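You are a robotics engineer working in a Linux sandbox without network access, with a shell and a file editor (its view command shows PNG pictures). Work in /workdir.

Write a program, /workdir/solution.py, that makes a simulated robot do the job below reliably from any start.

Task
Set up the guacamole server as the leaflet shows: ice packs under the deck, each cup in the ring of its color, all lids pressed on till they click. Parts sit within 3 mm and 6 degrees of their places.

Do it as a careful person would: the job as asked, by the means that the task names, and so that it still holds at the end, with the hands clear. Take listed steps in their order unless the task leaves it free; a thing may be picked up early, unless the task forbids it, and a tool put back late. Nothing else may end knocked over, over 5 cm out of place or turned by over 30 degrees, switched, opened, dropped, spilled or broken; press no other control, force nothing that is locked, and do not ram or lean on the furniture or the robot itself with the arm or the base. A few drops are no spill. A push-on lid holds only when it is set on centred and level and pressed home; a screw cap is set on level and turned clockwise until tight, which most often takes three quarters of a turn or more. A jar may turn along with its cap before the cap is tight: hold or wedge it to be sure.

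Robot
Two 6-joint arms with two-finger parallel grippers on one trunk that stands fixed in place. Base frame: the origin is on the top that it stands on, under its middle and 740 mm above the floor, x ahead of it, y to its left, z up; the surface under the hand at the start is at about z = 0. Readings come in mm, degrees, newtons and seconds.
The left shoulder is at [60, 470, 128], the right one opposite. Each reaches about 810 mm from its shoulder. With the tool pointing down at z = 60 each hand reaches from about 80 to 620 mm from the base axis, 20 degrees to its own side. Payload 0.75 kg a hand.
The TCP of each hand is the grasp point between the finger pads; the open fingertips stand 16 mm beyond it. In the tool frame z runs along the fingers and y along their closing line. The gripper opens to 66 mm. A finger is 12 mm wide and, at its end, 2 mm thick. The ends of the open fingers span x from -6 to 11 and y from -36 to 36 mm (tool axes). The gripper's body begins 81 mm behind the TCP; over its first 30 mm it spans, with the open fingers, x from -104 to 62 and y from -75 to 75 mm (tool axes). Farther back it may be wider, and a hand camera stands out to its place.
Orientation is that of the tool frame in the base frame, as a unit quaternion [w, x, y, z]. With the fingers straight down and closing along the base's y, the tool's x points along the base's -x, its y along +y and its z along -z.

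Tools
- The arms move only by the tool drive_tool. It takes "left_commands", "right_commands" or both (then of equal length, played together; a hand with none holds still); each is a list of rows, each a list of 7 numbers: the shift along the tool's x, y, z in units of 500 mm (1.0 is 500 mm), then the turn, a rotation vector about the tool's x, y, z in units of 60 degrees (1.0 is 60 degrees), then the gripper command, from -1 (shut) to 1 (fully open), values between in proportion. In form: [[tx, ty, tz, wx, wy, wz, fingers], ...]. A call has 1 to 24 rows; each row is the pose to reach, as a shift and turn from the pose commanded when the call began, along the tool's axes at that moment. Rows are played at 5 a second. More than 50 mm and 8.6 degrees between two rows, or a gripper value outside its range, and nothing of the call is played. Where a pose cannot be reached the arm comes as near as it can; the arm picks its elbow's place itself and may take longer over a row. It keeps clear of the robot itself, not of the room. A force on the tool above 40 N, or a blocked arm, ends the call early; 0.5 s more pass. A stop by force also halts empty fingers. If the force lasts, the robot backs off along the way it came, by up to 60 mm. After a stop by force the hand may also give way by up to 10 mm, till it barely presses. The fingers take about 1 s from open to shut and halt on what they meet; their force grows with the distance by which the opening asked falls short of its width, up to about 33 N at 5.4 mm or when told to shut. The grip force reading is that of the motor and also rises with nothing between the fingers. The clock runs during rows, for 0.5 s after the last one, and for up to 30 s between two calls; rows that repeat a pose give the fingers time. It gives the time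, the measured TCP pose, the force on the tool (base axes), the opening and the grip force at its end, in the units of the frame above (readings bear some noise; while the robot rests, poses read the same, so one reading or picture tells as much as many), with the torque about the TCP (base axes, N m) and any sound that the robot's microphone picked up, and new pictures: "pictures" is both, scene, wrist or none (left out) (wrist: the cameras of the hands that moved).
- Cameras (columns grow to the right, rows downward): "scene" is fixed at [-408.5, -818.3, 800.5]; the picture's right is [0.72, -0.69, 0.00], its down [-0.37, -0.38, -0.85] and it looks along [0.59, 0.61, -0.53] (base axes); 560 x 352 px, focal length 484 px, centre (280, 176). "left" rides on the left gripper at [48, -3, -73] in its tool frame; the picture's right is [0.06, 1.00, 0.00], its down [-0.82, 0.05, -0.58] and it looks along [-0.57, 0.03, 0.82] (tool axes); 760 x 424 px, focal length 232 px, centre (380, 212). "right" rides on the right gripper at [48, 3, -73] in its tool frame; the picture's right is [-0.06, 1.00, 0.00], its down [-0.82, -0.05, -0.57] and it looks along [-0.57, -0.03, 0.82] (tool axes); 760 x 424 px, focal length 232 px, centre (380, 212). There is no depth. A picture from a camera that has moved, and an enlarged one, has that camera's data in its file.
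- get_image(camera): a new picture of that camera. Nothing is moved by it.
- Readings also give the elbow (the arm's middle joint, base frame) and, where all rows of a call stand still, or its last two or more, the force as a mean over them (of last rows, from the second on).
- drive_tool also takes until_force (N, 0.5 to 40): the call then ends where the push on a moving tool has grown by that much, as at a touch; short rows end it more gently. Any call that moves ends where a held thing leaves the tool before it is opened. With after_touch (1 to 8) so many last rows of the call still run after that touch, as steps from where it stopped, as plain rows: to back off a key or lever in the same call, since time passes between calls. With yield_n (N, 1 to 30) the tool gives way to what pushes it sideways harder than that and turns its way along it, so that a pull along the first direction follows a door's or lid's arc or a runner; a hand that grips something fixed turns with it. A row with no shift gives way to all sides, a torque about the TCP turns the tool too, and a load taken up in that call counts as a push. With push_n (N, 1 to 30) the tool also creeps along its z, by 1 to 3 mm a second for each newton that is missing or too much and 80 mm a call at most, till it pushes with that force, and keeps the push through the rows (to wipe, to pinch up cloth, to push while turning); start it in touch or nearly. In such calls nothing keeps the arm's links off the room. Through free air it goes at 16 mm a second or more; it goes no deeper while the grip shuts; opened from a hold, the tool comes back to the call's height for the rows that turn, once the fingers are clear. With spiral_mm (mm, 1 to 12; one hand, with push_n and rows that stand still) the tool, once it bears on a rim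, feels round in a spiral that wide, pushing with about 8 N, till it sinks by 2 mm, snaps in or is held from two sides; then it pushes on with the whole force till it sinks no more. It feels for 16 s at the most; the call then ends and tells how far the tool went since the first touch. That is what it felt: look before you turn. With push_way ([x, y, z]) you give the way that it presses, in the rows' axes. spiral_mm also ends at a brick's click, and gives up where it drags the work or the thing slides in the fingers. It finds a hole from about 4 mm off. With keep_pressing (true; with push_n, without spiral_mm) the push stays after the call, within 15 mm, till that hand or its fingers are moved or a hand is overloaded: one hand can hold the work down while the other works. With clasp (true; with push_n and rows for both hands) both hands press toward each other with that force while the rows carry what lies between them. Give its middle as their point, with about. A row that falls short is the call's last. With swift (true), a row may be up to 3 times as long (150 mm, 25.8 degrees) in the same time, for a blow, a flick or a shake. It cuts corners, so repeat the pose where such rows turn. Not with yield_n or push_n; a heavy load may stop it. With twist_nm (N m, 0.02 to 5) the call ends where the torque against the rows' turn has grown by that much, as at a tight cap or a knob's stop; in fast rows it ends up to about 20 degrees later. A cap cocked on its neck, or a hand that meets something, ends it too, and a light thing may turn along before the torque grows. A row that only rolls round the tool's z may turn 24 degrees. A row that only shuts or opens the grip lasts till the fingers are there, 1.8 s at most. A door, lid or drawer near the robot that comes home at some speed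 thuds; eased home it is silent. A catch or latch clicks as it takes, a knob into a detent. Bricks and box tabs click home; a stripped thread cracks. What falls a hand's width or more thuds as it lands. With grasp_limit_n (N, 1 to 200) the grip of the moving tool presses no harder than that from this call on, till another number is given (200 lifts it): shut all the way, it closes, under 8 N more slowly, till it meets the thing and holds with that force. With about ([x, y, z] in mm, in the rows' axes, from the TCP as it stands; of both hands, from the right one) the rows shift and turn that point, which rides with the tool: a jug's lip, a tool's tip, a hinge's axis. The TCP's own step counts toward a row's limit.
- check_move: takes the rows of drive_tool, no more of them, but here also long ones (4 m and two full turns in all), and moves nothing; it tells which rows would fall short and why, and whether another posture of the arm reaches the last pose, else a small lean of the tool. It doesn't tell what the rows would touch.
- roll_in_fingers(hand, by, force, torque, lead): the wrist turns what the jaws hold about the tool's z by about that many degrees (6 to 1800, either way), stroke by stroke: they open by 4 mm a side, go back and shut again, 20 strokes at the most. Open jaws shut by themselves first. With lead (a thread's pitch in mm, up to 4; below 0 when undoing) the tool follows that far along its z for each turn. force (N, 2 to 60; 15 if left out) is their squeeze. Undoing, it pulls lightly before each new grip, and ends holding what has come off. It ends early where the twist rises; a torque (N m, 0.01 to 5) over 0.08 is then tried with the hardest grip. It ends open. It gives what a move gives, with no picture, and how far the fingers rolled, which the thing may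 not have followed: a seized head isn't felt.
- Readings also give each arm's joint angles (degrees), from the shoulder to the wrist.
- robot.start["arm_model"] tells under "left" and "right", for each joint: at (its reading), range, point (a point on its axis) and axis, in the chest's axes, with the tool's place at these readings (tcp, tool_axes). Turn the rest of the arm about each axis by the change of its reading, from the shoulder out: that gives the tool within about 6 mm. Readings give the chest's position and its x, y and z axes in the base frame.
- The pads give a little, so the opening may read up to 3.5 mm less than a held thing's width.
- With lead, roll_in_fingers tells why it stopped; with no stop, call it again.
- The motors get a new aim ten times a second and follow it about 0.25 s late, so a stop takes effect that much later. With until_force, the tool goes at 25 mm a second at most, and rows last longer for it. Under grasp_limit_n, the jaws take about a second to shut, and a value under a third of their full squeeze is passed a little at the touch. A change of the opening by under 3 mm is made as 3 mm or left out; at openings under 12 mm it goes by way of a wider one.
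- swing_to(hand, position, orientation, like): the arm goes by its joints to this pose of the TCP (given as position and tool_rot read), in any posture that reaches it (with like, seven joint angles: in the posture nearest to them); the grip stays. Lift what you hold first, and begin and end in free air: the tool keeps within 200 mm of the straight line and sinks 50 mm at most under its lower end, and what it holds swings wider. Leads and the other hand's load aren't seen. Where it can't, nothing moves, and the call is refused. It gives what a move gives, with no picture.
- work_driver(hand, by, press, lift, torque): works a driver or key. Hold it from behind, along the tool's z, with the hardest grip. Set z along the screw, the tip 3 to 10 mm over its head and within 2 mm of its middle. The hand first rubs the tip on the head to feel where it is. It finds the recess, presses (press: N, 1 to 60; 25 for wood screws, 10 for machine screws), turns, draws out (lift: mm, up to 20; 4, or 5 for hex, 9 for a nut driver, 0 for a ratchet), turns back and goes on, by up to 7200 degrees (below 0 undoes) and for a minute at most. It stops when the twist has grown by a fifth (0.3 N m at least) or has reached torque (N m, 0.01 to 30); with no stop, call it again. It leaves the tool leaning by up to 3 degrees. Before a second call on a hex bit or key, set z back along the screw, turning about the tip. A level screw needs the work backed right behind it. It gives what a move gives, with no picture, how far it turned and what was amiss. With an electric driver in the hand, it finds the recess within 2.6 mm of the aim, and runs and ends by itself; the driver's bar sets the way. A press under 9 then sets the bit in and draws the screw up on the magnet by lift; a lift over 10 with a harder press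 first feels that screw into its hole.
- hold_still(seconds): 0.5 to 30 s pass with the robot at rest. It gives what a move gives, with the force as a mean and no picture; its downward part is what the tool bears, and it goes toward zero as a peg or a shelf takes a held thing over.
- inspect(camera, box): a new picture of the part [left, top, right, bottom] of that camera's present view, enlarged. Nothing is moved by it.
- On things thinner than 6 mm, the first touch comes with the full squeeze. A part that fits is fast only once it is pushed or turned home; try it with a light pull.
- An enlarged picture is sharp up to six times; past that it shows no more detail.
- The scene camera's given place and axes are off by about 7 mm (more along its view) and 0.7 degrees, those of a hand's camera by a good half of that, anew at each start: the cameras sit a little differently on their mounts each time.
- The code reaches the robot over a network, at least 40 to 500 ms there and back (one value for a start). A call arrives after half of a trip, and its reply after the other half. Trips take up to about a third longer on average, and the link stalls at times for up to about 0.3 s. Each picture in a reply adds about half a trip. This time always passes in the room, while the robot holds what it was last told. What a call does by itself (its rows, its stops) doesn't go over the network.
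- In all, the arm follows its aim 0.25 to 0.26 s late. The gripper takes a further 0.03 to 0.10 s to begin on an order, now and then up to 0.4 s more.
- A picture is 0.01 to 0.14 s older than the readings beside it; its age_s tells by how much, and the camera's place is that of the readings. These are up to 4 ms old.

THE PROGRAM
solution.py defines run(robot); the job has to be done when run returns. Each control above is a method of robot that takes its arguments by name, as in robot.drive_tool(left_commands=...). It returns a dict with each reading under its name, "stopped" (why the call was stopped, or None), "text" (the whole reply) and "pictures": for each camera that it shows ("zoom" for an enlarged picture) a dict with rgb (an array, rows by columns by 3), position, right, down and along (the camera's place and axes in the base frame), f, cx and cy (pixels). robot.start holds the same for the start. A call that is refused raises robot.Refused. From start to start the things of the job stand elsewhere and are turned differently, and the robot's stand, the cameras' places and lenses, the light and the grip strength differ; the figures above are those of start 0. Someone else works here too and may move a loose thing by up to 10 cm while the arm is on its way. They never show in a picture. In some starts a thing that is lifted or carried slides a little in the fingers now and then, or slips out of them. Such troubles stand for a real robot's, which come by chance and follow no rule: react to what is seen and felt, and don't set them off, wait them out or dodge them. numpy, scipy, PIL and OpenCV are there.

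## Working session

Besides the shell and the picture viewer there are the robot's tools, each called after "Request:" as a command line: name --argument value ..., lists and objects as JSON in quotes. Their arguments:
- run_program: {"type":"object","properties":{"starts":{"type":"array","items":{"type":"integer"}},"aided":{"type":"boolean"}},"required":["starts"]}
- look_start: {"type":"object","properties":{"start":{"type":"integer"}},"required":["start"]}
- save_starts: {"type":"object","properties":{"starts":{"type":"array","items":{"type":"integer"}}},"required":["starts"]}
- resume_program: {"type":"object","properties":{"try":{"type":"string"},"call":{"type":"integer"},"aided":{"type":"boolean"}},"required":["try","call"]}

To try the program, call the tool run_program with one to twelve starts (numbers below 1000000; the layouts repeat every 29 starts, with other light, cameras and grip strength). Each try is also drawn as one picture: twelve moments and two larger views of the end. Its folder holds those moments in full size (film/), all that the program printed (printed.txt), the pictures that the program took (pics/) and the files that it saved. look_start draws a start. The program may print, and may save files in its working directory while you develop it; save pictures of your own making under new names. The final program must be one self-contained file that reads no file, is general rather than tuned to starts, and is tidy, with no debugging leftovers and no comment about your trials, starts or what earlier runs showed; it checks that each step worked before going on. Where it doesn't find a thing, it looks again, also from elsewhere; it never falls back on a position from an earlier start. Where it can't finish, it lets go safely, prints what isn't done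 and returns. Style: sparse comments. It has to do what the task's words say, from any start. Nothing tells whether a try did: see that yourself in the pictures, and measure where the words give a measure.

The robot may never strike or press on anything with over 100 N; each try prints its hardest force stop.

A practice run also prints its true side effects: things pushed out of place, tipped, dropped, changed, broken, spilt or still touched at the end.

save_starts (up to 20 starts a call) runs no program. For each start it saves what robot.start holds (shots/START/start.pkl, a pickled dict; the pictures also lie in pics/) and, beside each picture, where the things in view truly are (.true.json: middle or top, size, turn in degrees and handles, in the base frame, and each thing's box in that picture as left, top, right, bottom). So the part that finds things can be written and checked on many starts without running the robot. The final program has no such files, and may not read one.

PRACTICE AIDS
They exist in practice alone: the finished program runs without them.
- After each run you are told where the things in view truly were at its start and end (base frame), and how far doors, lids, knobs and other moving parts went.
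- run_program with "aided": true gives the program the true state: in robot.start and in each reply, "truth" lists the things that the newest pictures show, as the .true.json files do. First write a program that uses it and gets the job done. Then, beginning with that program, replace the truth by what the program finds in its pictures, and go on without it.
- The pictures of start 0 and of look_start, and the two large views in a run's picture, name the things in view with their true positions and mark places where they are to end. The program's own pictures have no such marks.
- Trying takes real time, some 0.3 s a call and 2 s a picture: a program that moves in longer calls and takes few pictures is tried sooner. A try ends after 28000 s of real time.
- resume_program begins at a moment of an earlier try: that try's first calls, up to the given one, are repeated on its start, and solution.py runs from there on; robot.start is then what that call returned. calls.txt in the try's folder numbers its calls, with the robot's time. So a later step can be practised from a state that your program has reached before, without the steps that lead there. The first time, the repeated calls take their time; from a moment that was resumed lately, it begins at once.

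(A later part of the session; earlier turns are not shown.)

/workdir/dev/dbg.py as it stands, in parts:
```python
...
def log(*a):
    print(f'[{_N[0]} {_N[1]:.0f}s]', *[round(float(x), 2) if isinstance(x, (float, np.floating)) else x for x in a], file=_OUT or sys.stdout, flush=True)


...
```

```bash
cd /workdir && cat dev/x1.py dev/dbg.py dev/core0.py tmp/f5.py
```

```text
def camera_pose(p):
    U,_,V=np.linalg.svd(np.column_stack([p['right'],p['down'],p['along']]));return frame(p['position'],U@V)
def Shot(a,p): return p
SURVEY = {
    'left': [(440, 170, 200, 0, 0), (400, 200, 220, -110, -15), (280, 100, 200, -70, -15), (200, 180, 220, -10, -25),
             (230, 300, 170, -120, -25), (310, 420, 240, 10, -25), (400, 380, 230, 50, -20), (530, 450, 200, -10, 0)],
    'right': [(460, -130, 200, 0, 0), (420, -150, 220, 110, -10), (280, -50, 200, 70, -5), (130, -200, 220, 10, -20),
              (220, -200, 170, 120, -25), (310, -250, 240, -10, -25), (420, -290, 230, 60, -20), (520, -300, 200, 0, 5)]}
def run(robot):
    arms=[Arm(robot,h) for h in('left','right')]
    for a in arms: a.sync()
    arms[1].park()
    for a in arms:
        for x,y,z,hd,ln in SURVEY[a.hand]:
            T=frame((x,y,z),pointing(hd,ln));a.travel(T,170);log('arrived',offset(T,a.pose),a.leeway(T))
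            a.look();log('after',offset(T,a.pose))
        a.park()


# ---- development harness
import pickle, time, traceback, sys
np.set_printoptions(precision=2, suppress=True, linewidth=220, legacy='1.25')
_OUT = None
_N = [0, 0.]
_TRUTH = []


def log(*a):
    print(f'[{_N[0]} {_N[1]:.0f}s]', *[round(float(x), 2) if isinstance(x, (float, np.floating)) else x for x in a], file=_OUT or sys.stdout, flush=True)


def truth(name, p):
    c = [t for t in _TRUTH if name in t['name']]
    if not c:
        return None
    t = min(c, key=lambda t: norm(np.array(t['centre'][:2]) - p[:2]))
    return t['centre'], t['yaw'], t['tilt'], t['foot_top_z']


class _Spy:
    def __init__(s, robot):
        s._r = robot; s.Refused = robot.Refused; s.calls = []
        s.start = s._keep('start', {}, robot.start)

    def _keep(s, name, k, r):
        r = dict(r); t = r.pop('truth', None)
        if t: _TRUTH[:] = t
        c = dict(r); c['truth'] = t; c['call'] = (name, k)
        c['pictures'] = {n: {a: b for a, b in p.items() if a != 'rgb'} for n, p in r.get('pictures', {}).items()}
        s.calls.append(c); _N[0] = len(s.calls) - 1; _N[1] = r.get('time_s', _N[1])
        for line in r['text'].split('\n'):
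            if not line.startswith(('left', 'right', 'chest', 'time_s', 'stopped', 'taken')) and 'times;' not in line: log('  TEXT', line)
        return r

    def __getattr__(s, name):
        return lambda **k: s._keep(name, k, getattr(s._r, name)(**k))


def _wrap(f):
    def run(robot):
        global _OUT
        _OUT = open('log.txt', 'w'); spy = _Spy(robot)
        try:
            f(spy)
        except Exception:
            log(traceback.format_exc()); print('EXC', traceback.format_exc()[-300:])
        log('cpu', time.process_time())
        pickle.dump(spy.calls, open('log.pkl', 'wb'))
    return run


run = _wrap(run)
import cv2,pickle
import numpy as np
from scipy.spatial.transform import Rotation
np.set_printoptions(precision=2,suppress=True,linewidth=200)
def frame(p=(0,0,0),R=None):
    T=np.eye(4);T[:3,3]=p
    if R is not None:T[:3,:3]=R
    return T
def turn(v): return Rotation.from_rotvec(v,degrees=True).as_matrix()
def turn_of(R): return Rotation.from_matrix(R[:3,:3]).as_rotvec(degrees=True)
def apply(T,P): return P@T[:3,:3].T+T[:3,3]
def nudged(T,x): return frame(T[:3,3]+x[:3],turn(x[3:6])@T[:3,:3])
def tool(r,h):
    q=r[h+'_tool_rot'];return frame(r[h+'_position'],Rotation.from_quat([*q[1:],q[0]]).as_matrix())
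def campose(p): return frame(p['position'],Rotation.from_matrix(np.c_[p['right'],p['down'],p['along']]).as_matrix())
inv=np.linalg.inv
class Shot:
    def __init__(s,pic):
        s.rgb=pic['rgb'];s.img=cv2.GaussianBlur(s.rgb.astype(np.float32),(0,0),0.7);s.f=pic['f'];s.c=np.array([pic['cx']-.5,pic['cy']-.5]);s.pose=campose(pic)
        s.free=np.zeros(s.rgb.shape[:2],np.uint8);s.free[3:-3,3:-3]=1
    def project(s,P,T=None):
        T=s.pose if T is None else T
        c=(P-T[:3,3])@T[:3,:3];return c[...,:2]/np.maximum(c[...,2:],1)*s.f+s.c
    def ok(s,u): return sample(s.free,u[None],cv2.INTER_NEAREST)[0]>0
def sample(img,u,how=cv2.INTER_LINEAR): return cv2.remap(img,np.clip(u,-9,9999).astype(np.float32),None,how)
def find(shot,P,Tn,S,C,reach,least=5):
    u=shot.project(P);t=shot.project(P+0.2*Tn)-u;t/=np.linalg.norm(t,axis=1,keepdims=True)+1e-9
    n=np.c_[-t[:,1],t[:,0]];n*=np.where(((shot.project(P+0.2*S)-u)*n).sum(1)<0,-1,1)[:,None]
    o=np.arange(-reach-1.5,reach+1.51,0.5)
    line=u[:,None]+o[:,None]*n[:,None]
    prof=sum(sample(shot.img,line+k*t[:,None],cv2.INTER_CUBIC) for k in(-1.,0,1.))/3
    d=prof[:,4:]-prof[:,:-4];o=o[2:-2]
    g=np.linalg.norm(d,axis=2)
    good=(np.einsum('nkc,nc->nk',d/(prof[:,2:-2]+15),C)>=0)&(sample(shot.free,line[:,2:-2],cv2.INTER_NEAREST)>0)
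    m=g[:,1:-1];peak=(m>=g[:,:-2])&(m>g[:,2:])&good[:,1:-1]&(m>least)
    sc=peak*np.sqrt(m)*np.exp(-0.5*(o[1:-1]/reach)**2)
    k=sc.argmax(1);i=np.arange(len(k));a,b,c=g[i,k],g[i,k+1],g[i,k+2]
    off=o[k+1]+0.25*(a-c)/np.minimum(a-2*b+c,-1e-6)
    ok=(sc[i,k]>0)&shot.ok(u)
    return u+np.where(ok,off,0)[:,None]*n,n,ok,b
FP=[np.array([(8.5,0,16),(8.5,2.5,16),(-2,0,16),(-28,7,-57),(19,24,-33),(19,6,-38)]),np.array([(25,7,-44),(25,25,-42),(25.5,29,-47),(22,30,-56),(15,34,-69),(-28,7,-57),(-20,7,-72)])]
def hide(sh,M,w):
    m=np.zeros_like(sh.free)
    for sg in(-1,1):
        for P in FP: cv2.fillConvexPoly(m,cv2.convexHull(np.clip(sh.project(P*[1,sg,1]+[0,sg*w/2,0],M),-9000,9000).astype(np.int32)),1)
    sh.free[cv2.dilate(m,np.ones((9,9)))>0]=0
def seg(a,b,S,C,step=6):
    a,b=np.array(a,float),np.array(b,float);L=np.linalg.norm(b-a);n=step if step>9 else max(2,int(L/step))
    return np.c_[np.linspace(a,b,n),np.tile(np.r_[(b-a)/L,S,C],(n,1))]
def circ(c,r,sg,C,n=32):
    a=np.arange(n)*2*np.pi/n;e=np.c_[np.cos(a),np.sin(a),0*a]
    return np.c_[c+r*e,np.c_[-e[:,1],e[:,0],0*a],sg*e,np.tile(C,(n,1))]
def boxsil(hx,hy,z0,z1,cam,C,rv=5,rt=0,rb=0,low=True):
    E=[]
    for k,(h,l) in enumerate(((hx,hy),(hy,hx))):
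        for sg in(-1,1):
            e=np.eye(3)[k]*sg;t=np.eye(3)[1-k]*(l-rv-2);top=cam@e<h;r=rt if top else rb
            if not top and not low: continue
            c=np.array([h-r,z1-r if top else z0+r]);d=np.array([cam@e,cam[2]])-c;d/=np.linalg.norm(d);n=np.array([d[1],-d[0]]);p=c+r*n
            p=p[0]*e+[0,0,p[1]];E.append(seg(p-t,p+t,-(n[0]*e+[0,0,n[1]]),C,24))
    return np.vstack(E)
def draw(sh,obs,sc=1):
    im=cv2.resize(sh.rgb[...,::-1],None,fx=sc,fy=sc).copy()
    for u,ok in obs:
        for p,o in zip(u,ok):
            if abs(p).max()<2000: cv2.circle(im,tuple(((p+.5)*sc).astype(int)),1,(0,255,0) if o else(0,0,255),-1)
    return im
import sys;sys.path.insert(0,'dev')
from core0 import *
from scipy.optimize import least_squares
V,_=pickle.load(open('tmp/V.pkl','rb'))
mix=lambda a,b,t:a+(b-a)*t
A=V['tiptop']+[0,1,0]
SEG=np.array([[mix(A,V['cross'],.03),mix(A,V['cross'],.85)],[mix(V['tiptop'],V['tipbot'],.25),mix(V['tiptop'],V['tipbot'],.75)],[mix(V['tipbot'],V['base'],.05),mix(V['tipbot'],V['base'],.92)],
 [V['bumptop_out']+[0,-7,0],V['bumptop_out']+[0,-1,0]],[mix(V['wleft'],V['wbot'],.02),mix(V['wleft'],V['wbot'],.27)],[mix(V['wtop'],V['apex'],.03),mix(V['wtop'],V['apex'],.3)]])
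SIDE=np.array([[-1,0,0],[0,1,0],[0,1,0],[-1,0,-1],[0,0,-1],[1,1,0.]])
NS=[16,3,16,5,6,6]
def pts(SEG,w):
    P=[];T=[];S=[]
    for sg in(-1,1):
        for i in range(6 if w>60 else 4):
            m=np.array([1,sg,1]);a,b=SEG[i]*m+[0,sg*w/2,0]
            P.append(np.linspace(a,b,NS[i]));T.append(np.tile((b-a)/np.linalg.norm(b-a),(NS[i],1)));S.append(np.tile(SIDE[i]*m,(NS[i],1)))
    return map(np.vstack,(P,T,S))
views=[];M0=[];key={}
for s in range(29):
    r=pickle.load(open(f'shots/{s}/start.pkl','rb'))
    for h in('left','right'):
        key[s,h]=len(M0);M0.append(inv(tool(r,h))@campose(r['pictures'][h]));views.append((key[s,h],Shot(r['pictures'][h]),66.))
X=np.zeros((58,6))
g=np.arange(-9,9.1,1.5);G=np.stack(np.meshgrid(g,g,g),-1).reshape(-1,3)
for k,sh,w in views:
    P,T,S=pts(SEG,w);sh.pose=M0[k];_,n,_,_=find(sh,P,T,S,0*P,3)
    D=cv2.GaussianBlur(np.clip((85-sh.img.max(2))/30,0,1),(0,0),3)
    u=sh.project(P[None]-G[:,None]);sc=(sample(D,u+4*n)-sample(D,u-4*n)).mean(1);X[k,:3]=G[sc.argmax()]
for s in(3,7,18):
    for r in pickle.load(open(f'runs/005_start{s}/log.pkl','rb'))[::3]:
        if r.get('tag')=='pic': h=r['hand'];views.append((key[s,h],Shot(r['pictures'][h]),r[h+'_gripper_width']))
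S0=SEG.copy()
for it,reach in enumerate((9,6,4,3,2,2)):
    obs=[]
    for k,sh,w in views:
        P,T,S=pts(SEG,w);sh.pose=nudged(M0[k],X[k]);obs.append(find(sh,P,T,S,-np.ones_like(P),reach,60))
    def res(v,x,SEG):
        k,sh,w=views[v];u,n,ok,_=obs[v];P=next(pts(SEG,w));return ((sh.project(P,nudged(M0[k],x))-u)*n).sum(1)[ok]
    for _ in range(2):
        N=58*6+36;H=np.zeros((N,N));b=np.zeros(N);E=[]
        for v,(k,sh,w) in enumerate(views):
            r0=res(v,X[k],SEG);E.append(np.sqrt(np.median(r0**2)))
            J=np.array([(res(v,X[k]+1e-3*e,SEG)-r0)/1e-3 for e in np.eye(6)]+[(res(v,X[k],SEG+1e-3*e.reshape(6,2,3))-r0)/1e-3 for e in np.eye(36)]).T
            W=1/(1+(r0/(reach/4))**2)/.5**2;idx=np.r_[6*k:6*k+6,348:384];H[np.ix_(idx,idx)]+=J.T@(W[:,None]*J);b[idx]-=J.T@(W*r0)
        pw=np.r_[np.tile([1/2.5**2]*3+[1/.3**2]*3,58),np.full(36,1/2.**2)]
        H+=np.diag(pw);b-=pw*np.r_[X.ravel(),(SEG-S0).ravel()]
        d=np.linalg.solve(H,b);X+=d[:348].reshape(-1,6);SEG=SEG+d[348:].reshape(6,2,3)
    print(reach,np.mean(E[:58]),np.max(E[:58]),np.mean(E[58:]))
print(X.mean(0),X.std(0),np.abs(X).max(0));print(X[::2].mean(0),X[1::2].mean(0));print(SEG.reshape(6,6).round(2).tolist())
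for v in range(58,len(views),4):
    k,sh,w=views[v];r=res(v,X[k],SEG);print(k,w,np.median(r).round(2),np.std(r).round(2),end=' | ')
pickle.dump((SEG,{k:nudged(M0[i],X[i]) for k,i in key.items()}),open('tmp/mounts.pkl','wb'))
print(X[key[3,'left']])
```

```bash
cd /workdir && cat tmp/g1.py tmp/mont.py; ls runs/010_start1 runs/010_start1/pics start0 start0/pics shots/1 shots/1/pics; cat runs/010_start1/log.txt | head -50
```

```text
import sys;sys.path.insert(0,'dev')
from core0 import *
import json
SEG,MO=pickle.load(open('tmp/mounts.pkl','rb'))
names=['zt','px','y1','y2','ro','ri','dhx','dhy','thx','thy','tz','cr','phx','phy','pr']
P0=np.array([10,72,40,-38,32,24.5,115,83,115,83,50,28.4,26,65,4.])
def model(name,q,cam):
    q=dict(zip(names,q))
    if name=='cup deck':
        E=[boxsil(q['dhx'],q['dhy'],0,q['zt'],cam,[-1,-1,-1],low=False)]
        for c,C in(((-q['px'],q['y1']),[1,-.5,-.5]),((0,q['y1']),[-.5,1,-.5]),((q['px'],q['y1']),[.5,0,1]),((-q['px'],q['y2']),[1,1,-.5]),((q['px'],q['y2']),[1,1,1])):
            E.append(circ([*c,q['zt']],q['ro'],-1,C))
        return np.vstack(E)
    if name.endswith(' cup'):
        E=circ([0,0,46],q['cr'],-1,{'g':[-1,0,-1],'r':[0,-1,-1],'p':[-.5,-1,0],'y':[0,0,-1],'w':[.3,.3,.3]}[name[0]],40)
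        return E[(-E[:,6:9]@cam)<28]
    if name=='ice tub': return boxsil(q['thx'],q['thy'],0,q['tz'],cam,[0,-1,-1],rv=8,rt=1,low=False)
    if name=='ice pack': return boxsil(q['phx'],q['phy'],0,20,cam,[-1,0,.5],rv=5,rt=q['pr'],rb=q['pr'],low=False)
g=np.arange(-6,6.1,.5);G=np.stack(np.meshgrid(g,g,np.arange(-6,6.1,2)),-1).reshape(-1,3);GR=turn(G)
shots=[];OB={}
for s in(3,7,18):
    TT=[t for t in json.load(open(f'shots/{s}/pics/000_scene.true.json'))['things'] if t['name'] in('ice tub','cup deck','ice pack') or t['name'].endswith(' cup')]
    OB[s]=[(t['name'],frame([*t['centre'][:2],0],turn([0,0,t['yaw']]))) for t in TT]
    for r in pickle.load(open(f'runs/005_start{s}/log.pkl','rb')):
        if r.get('tag')!='pic':continue
        h=r['hand'];sh=Shot(r['pictures'][h]);M=MO[s,h];hide(sh,M,r[h+'_gripper_width']);sh.pose=tool(r,h)@M;sh.nom=sh.pose.copy();sh.s=s;sh.h=h;sh.r={k:v for k,v in r.items() if k!='pictures'};shots.append(sh)
def world(sh,q,dob=None):
    out=[]
    for i,(nm,T) in enumerate(OB[sh.s]):
        E=model(nm,q,apply(inv(T),sh.eye))
        if dob is not None: T=nudged(T,[dob[i,0],dob[i,1],0,0,0,dob[i,2]])
        out.append(np.c_[apply(T,E[:,:3]),E[:,3:6]@T[:3,:3].T,E[:,6:9]@T[:3,:3].T,E[:,9:]])
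    return np.vstack(out)
for sh in shots:
    sh.eye=sh.pose[:3,3].copy();E=world(sh,P0);_,n,_,_=find(sh,*np.split(E,4,1),3);k=sh.ok(sh.project(E[:,:3]));E=E[k];n=n[k]
    B=np.log(cv2.GaussianBlur(sh.img,(0,0),2.5)+15);c=apply(inv(sh.pose),E[:,:3])@GR;u=c[...,:2]/c[...,2:]*sh.f+sh.c
    sc=(np.clip(((sample(B,u+2.5*n)-sample(B,u-2.5*n))*E[:,9:]).sum(2),-.1,.5)*sample(cv2.erode(sh.free,np.ones((9,9))),u,0)).sum(1)
    sh.pose=sh.pose@frame(R=GR[sc.argmax()])
q=P0.copy();DO={s:np.zeros((9,3)) for s in OB};nq=len(q)
for it,reach in enumerate((14,10,6,5,4,3,3,2,2,2)):
    N=nq+81;H=np.zeros((N,N));b=np.zeros(N);back=[];err=[]
    for sh in shots:
        sh.eye=sh.pose[:3,3].copy();E=world(sh,q,DO[sh.s]);u,n,ok,_=find(sh,*np.split(E,4,1),reach,10);sh.obs=(sh.project(E[:,:3]),ok)
        f=lambda P,T:((sh.project(P[:,:3],T)-u)*n).sum(1)[ok]
        r0=f(E,sh.pose);Jc=np.array([(f(E,nudged(sh.pose,e*1e-3))-r0)*1e3 for e in np.eye(6)]).T
        Jg=np.zeros((len(r0),N));si=list(OB).index(sh.s)
        if it>2:
            for j in range(nq): Jg[:,j]=(f(world(sh,q+1e-4*np.eye(nq)[j],DO[sh.s]),sh.pose)-r0)*1e4
            for j in range(27): Jg[:,nq+27*si+j]=(f(world(sh,q,DO[sh.s]+1e-3*np.eye(27)[j].reshape(9,3)),sh.pose)-r0)*1e3
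        W=1/(1+(r0/(reach/5))**2)/.7**2;pw=np.array([1/15**2]*3+[1/4**2]*3);x0=np.r_[sh.pose[:3,3]-sh.nom[:3,3],turn_of(sh.pose@inv(sh.nom))]
        A=inv(Jc.T@(W[:,None]*Jc)+np.diag(pw));Bm=Jc.T@(W[:,None]*Jg);bc=-Jc.T@(W*r0)-pw*x0
        H+=Jg.T@(W[:,None]*Jg)-Bm.T@A@Bm;b+=-Jg.T@(W*r0)-Bm.T@A@bc;back.append((A,Bm,bc));sh.cov=A;sh.err=np.median(np.abs(r0)) if len(r0) else 9;sh.frac=(np.abs(r0)<.7).sum()/max(1,sh.ok(sh.obs[0]).sum())
    pw=np.r_[np.full(nq,1/2**2),np.full(81,1/.3**2)];H+=np.diag(pw);b-=pw*np.r_[q-P0,np.concatenate([d.ravel() for d in DO.values()])]
    d=np.linalg.solve(H,b);q+=d[:nq]
    for i,s in enumerate(OB):DO[s]+=d[nq+27*i:nq+27*i+27].reshape(9,3)
    for sh,(A,Bm,bc) in zip(shots,back): sh.pose=nudged(sh.pose,A@(bc-Bm@d))
    print(reach,np.median([s.err for s in shots]),np.percentile([s.frac for s in shots],[2,10,50]))
print(dict(zip(names,q.round(2).tolist())));print(DO[3].T)
out=[]
for sh in shots:
    T=sh.pose@inv(MO[sh.s,sh.h]);out.append(dict(s=sh.s,h=sh.h,r=sh.r,T=T,cam=sh.pose,cov=sh.cov,frac=sh.frac,M=MO[sh.s,sh.h]))
pickle.dump(out,open('tmp/cal.pkl','wb'))
for o in []:
    T0=tool(o['r'],o['h']);print(o['h'][0],np.array(o['r'][o['h']+'_joint angles']).round(),o['T'][:3,3]-T0[:3,3],turn_of(o['T']@inv(T0)),np.sqrt(np.diag(o['cov']))[[0,2,3]],round(o['frac'],2))
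cv2.imwrite('tmp/a.png',np.vstack([np.hstack([draw(s,[s.obs]) for s in(shots[i],shots[i+7])]) for i in(2,18,46)]))
import sys
from PIL import Image, ImageDraw
out=sys.argv[1];cols=int(sys.argv[2]);sc=float(sys.argv[3]);fs=sys.argv[4:]
ims=[Image.open(f).convert('RGB') for f in fs]
ims=[i.resize((int(i.width*sc),int(i.height*sc)),Image.LANCZOS) for i in ims]
w=max(i.width for i in ims);h=max(i.height for i in ims)
W=Image.new('RGB',(w*cols,h*((len(ims)+cols-1)//cols)))
for k,im in enumerate(ims):
    ImageDraw.Draw(im).text((3,im.height-12),fs[k].split('/')[-1],fill=(255,255,0))
    W.paste(im,((k%cols)*w,(k//cols)*h))
W.save(out)
runs/010_start1:
calls.txt
film
film.png
log.pkl
log.txt
pics
printed.txt
solution.py

runs/010_start1/pics:
000_left.json
000_left.png
000_right.json
000_right.png
000_scene.json
000_scene.png
006_left.json
006_left.png
008_left.json
008_left.png
011_left.json
011_left.png
014_left.json
014_left.png
016_left.json
016_left.png
019_left.json
019_left.png
022_left.json
022_left.png
025_left.json
025_left.png
029_right.json
029_right.png
031_right.json
031_right.png
034_right.json
034_right.png
037_right.json
037_right.png
039_right.json
039_right.png
042_right.json
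042_right.png
045_right.json
045_right.png
048_right.json
048_right.png

shots/1:
pics
start.pkl

shots/1/pics:
000_left.json
000_left.png
000_left.true.json
000_right.json
000_right.png
000_right.true.json
000_scene.json
000_scene.png
000_scene.true.json

start0:
pics

start0/pics:
000_left.json
000_left.png
000_right.json
000_right.png
000_scene.json
000_scene.png
[4 6s] arrived [ 1.3   0.2   0.2  -0.23 -0.34  0.  ] 24.57
[5 7s] after [ 1.1   0.1   0.3  -0.23 -0.34  0.  ]
[6 11s] arrived [ 0.8  -0.6   0.5   0.28 -0.19 -0.21] 20.0
[7 12s] after [ 0.8  -0.7   0.4   0.28 -0.19 -0.21]
[8 14s] arrived [ 0.    0.8  -0.2   0.08 -0.07  0.03] 11.6
[9 15s] after [-0.    0.9  -0.2   0.08 -0.07  0.03]
[10 18s] arrived [-0.5   2.    0.3   0.01  0.08  0.1 ] 16.37
[11 18s] after [-0.5   1.7   0.5   0.   -0.06  0.11]
[12 22s] arrived [-0.7   1.1  -0.8   0.07  0.02 -0.26] 31.88
[13 23s] after [-0.7   0.9  -0.7   0.07  0.02 -0.26]
[14 28s] arrived [ 0.2  -0.2   0.9  -0.01 -0.15  0.37] 8.11
[15 29s] after [ 0.   -0.1   0.8  -0.01 -0.15  0.37]
[16 31s] arrived [ 1.3  -0.4   0.9  -0.07 -0.25 -0.07] 19.59
[17 32s] after [ 1.   -0.3   0.8  -0.01 -0.07  0.05]
[18 35s] arrived [ 1.2  -0.3   0.2  -0.02 -0.23  0.1 ] 26.56
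[19 36s] after [ 0.4  -0.2   0.6  -0.01 -0.11  0.1 ]
[21 41s] arrived [ 1.3  -0.6   0.5   0.34  0.   -0.11] 12.71
[22 42s] after [ 1.4  -0.7   0.5   0.23  0.   -0.11]
[23 46s] arrived [-0.2  -0.2   1.8   0.15 -0.14  0.4 ] 14.69
[24 47s] after [ 0.2   0.1   1.3   0.19 -0.32  0.16]
[25 49s] arrived [-0.4  -1.3   1.2   0.11  0.03 -0.18] 18.57
[26 50s] after [-0.3  -1.3   1.1   0.11  0.03 -0.12]
[27 53s] arrived [-2.7   0.9  -0.6  -0.08  0.46 -0.13] 23.17
[28 53s] after [-2.5   1.1  -0.6  -0.08  0.46 -0.13]
[29 58s] arrived [ 0.2   0.3  -1.1  -0.16  0.31  0.14] 27.46
[30 58s] after [ 0.2   0.4  -1.   -0.14  0.3   0.04]
[31 63s] arrived [-0.7  -0.3   0.6   0.22  0.17 -0.06] 11.41
[32 64s] after [-0.8  -0.3   0.5   0.22  0.17 -0.06]
[33 67s] arrived [-0.1  -0.2   0.9   0.03 -0.19  0.17] 6.81
[34 68s] after [-0.2  -0.2   0.8  -0.   -0.21 -0.02]
[35 71s] arrived [ 0.9   0.1   1.   -0.   -0.41 -0.  ] 30.88
[36 72s] after [ 0.8   0.    1.4   0.   -0.41 -0.  ]
[37 74s] cpu 0.84
```

View /workdir/start0/pics/000_scene.png

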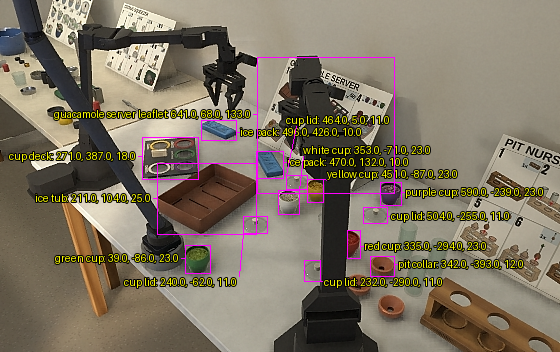

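```bash
cd /workdir && rm -f tmp/a.png tmp/b.png; python tmp/mont.py tmp/a.png 3 0.8 $(ls runs/010_start1/pics/*left.png); python tmp/mont.py tmp/b.png 3 0.8 $(ls runs/010_start1/pics/*right.png); python - <<'E'
import pickle
L=pickle.load(open('runs/010_start1/log.pkl','rb'))
for t in L[0]['truth']: print({k:v for k,v in t.items() if k not in('boxes','box')})
E
```

```text
{'name': 'ice tub', 'centre': [310.0, 39.0, 25.0], 'size': [230.0, 166.0, 50.0], 'yaw': -89.0, 'tilt': 0, 'foot_top_z': [0.0, 50.0]}
{'name': 'ice pack', 'centre': [508.0, 390.0, 10.0], 'size': [52.0, 130.0, 20.0], 'yaw': 146.0, 'tilt': 0, 'foot_top_z': [0.0, 20.0]}
{'name': 'ice pack', 'centre': [454.0, 216.0, 10.0], 'size': [52.0, 130.0, 20.0], 'yaw': -3.0, 'tilt': 0, 'foot_top_z': [0.0, 20.0]}
{'name': 'cup deck', 'centre': [257.0, 319.0, 18.0], 'size': [230.0, 166.0, 35.0], 'yaw': 130.0, 'tilt': 0, 'foot_top_z': [0.0, 35.0]}
{'name': 'green cup', 'centre': [465.0, 78.0, 23.0], 'size': [57.0, 57.0, 46.0], 'yaw': -112.0, 'tilt': 0, 'foot_top_z': [0.0, 46.0]}
{'name': 'red cup', 'centre': [469.0, -149.0, 23.0], 'size': [57.0, 57.0, 46.0], 'yaw': -3.0, 'tilt': 0, 'foot_top_z': [0.0, 46.0]}
{'name': 'purple cup', 'centre': [335.0, -283.0, 23.0], 'size': [57.0, 57.0, 46.0], 'yaw': -99.0, 'tilt': 0, 'foot_top_z': [0.0, 46.0]}
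{'name': 'yellow cup', 'centre': [299.0, -158.0, 23.0], 'size': [57.0, 57.0, 46.0], 'yaw': 25.0, 'tilt': 0, 'foot_top_z': [0.0, 46.0]}
{'name': 'white cup', 'centre': [185.0, -234.0, 23.0], 'size': [57.0, 57.0, 46.0], 'yaw': -13.0, 'tilt': 0, 'foot_top_z': [0.0, 46.0]}
{'name': 'cup lid', 'centre': [127.0, -73.0, 11.0], 'size': [64.0, 64.0, 21.0], 'yaw': -78.0, 'tilt': 0, 'foot_top_z': [0.0, 21.0]}
{'name': 'cup lid', 'centre': [523.0, -385.0, 11.0], 'size': [64.0, 64.0, 21.0], 'yaw': 38.0, 'tilt': 0, 'foot_top_z': [0.0, 21.0]}
{'name': 'cup lid', 'centre': [64.0, -209.0, 11.0], 'size': [64.0, 64.0, 21.0], 'yaw': 49.0, 'tilt': 0, 'foot_top_z': [0.0, 21.0]}
{'name': 'cup lid', 'centre': [479.0, -20.0, 11.0], 'size': [64.0, 64.0, 21.0], 'yaw': -80.0, 'tilt': 0, 'foot_top_z': [0.0, 21.0]}
{'name': 'cup lid', 'centre': [488.0, -252.0, 11.0], 'size': [64.0, 64.0, 21.0], 'yaw': -48.0, 'tilt': 0, 'foot_top_z': [0.0, 21.0]}
{'name': 'guacamole server leaflet', 'centre': [641.0, 47.0, 133.0], 'size': [420.0, 193.0, 265.0], 'yaw': -89.0, 'tilt': 0, 'foot_top_z': [0.0, 265.0]}
{'name': 'pit collar', 'centre': [342.0, -443.0, 12.0], 'size': [54.0, 54.0, 24.0], 'yaw': -90.0, 'tilt': 0, 'foot_top_z': [0.0, 24.0]}
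```

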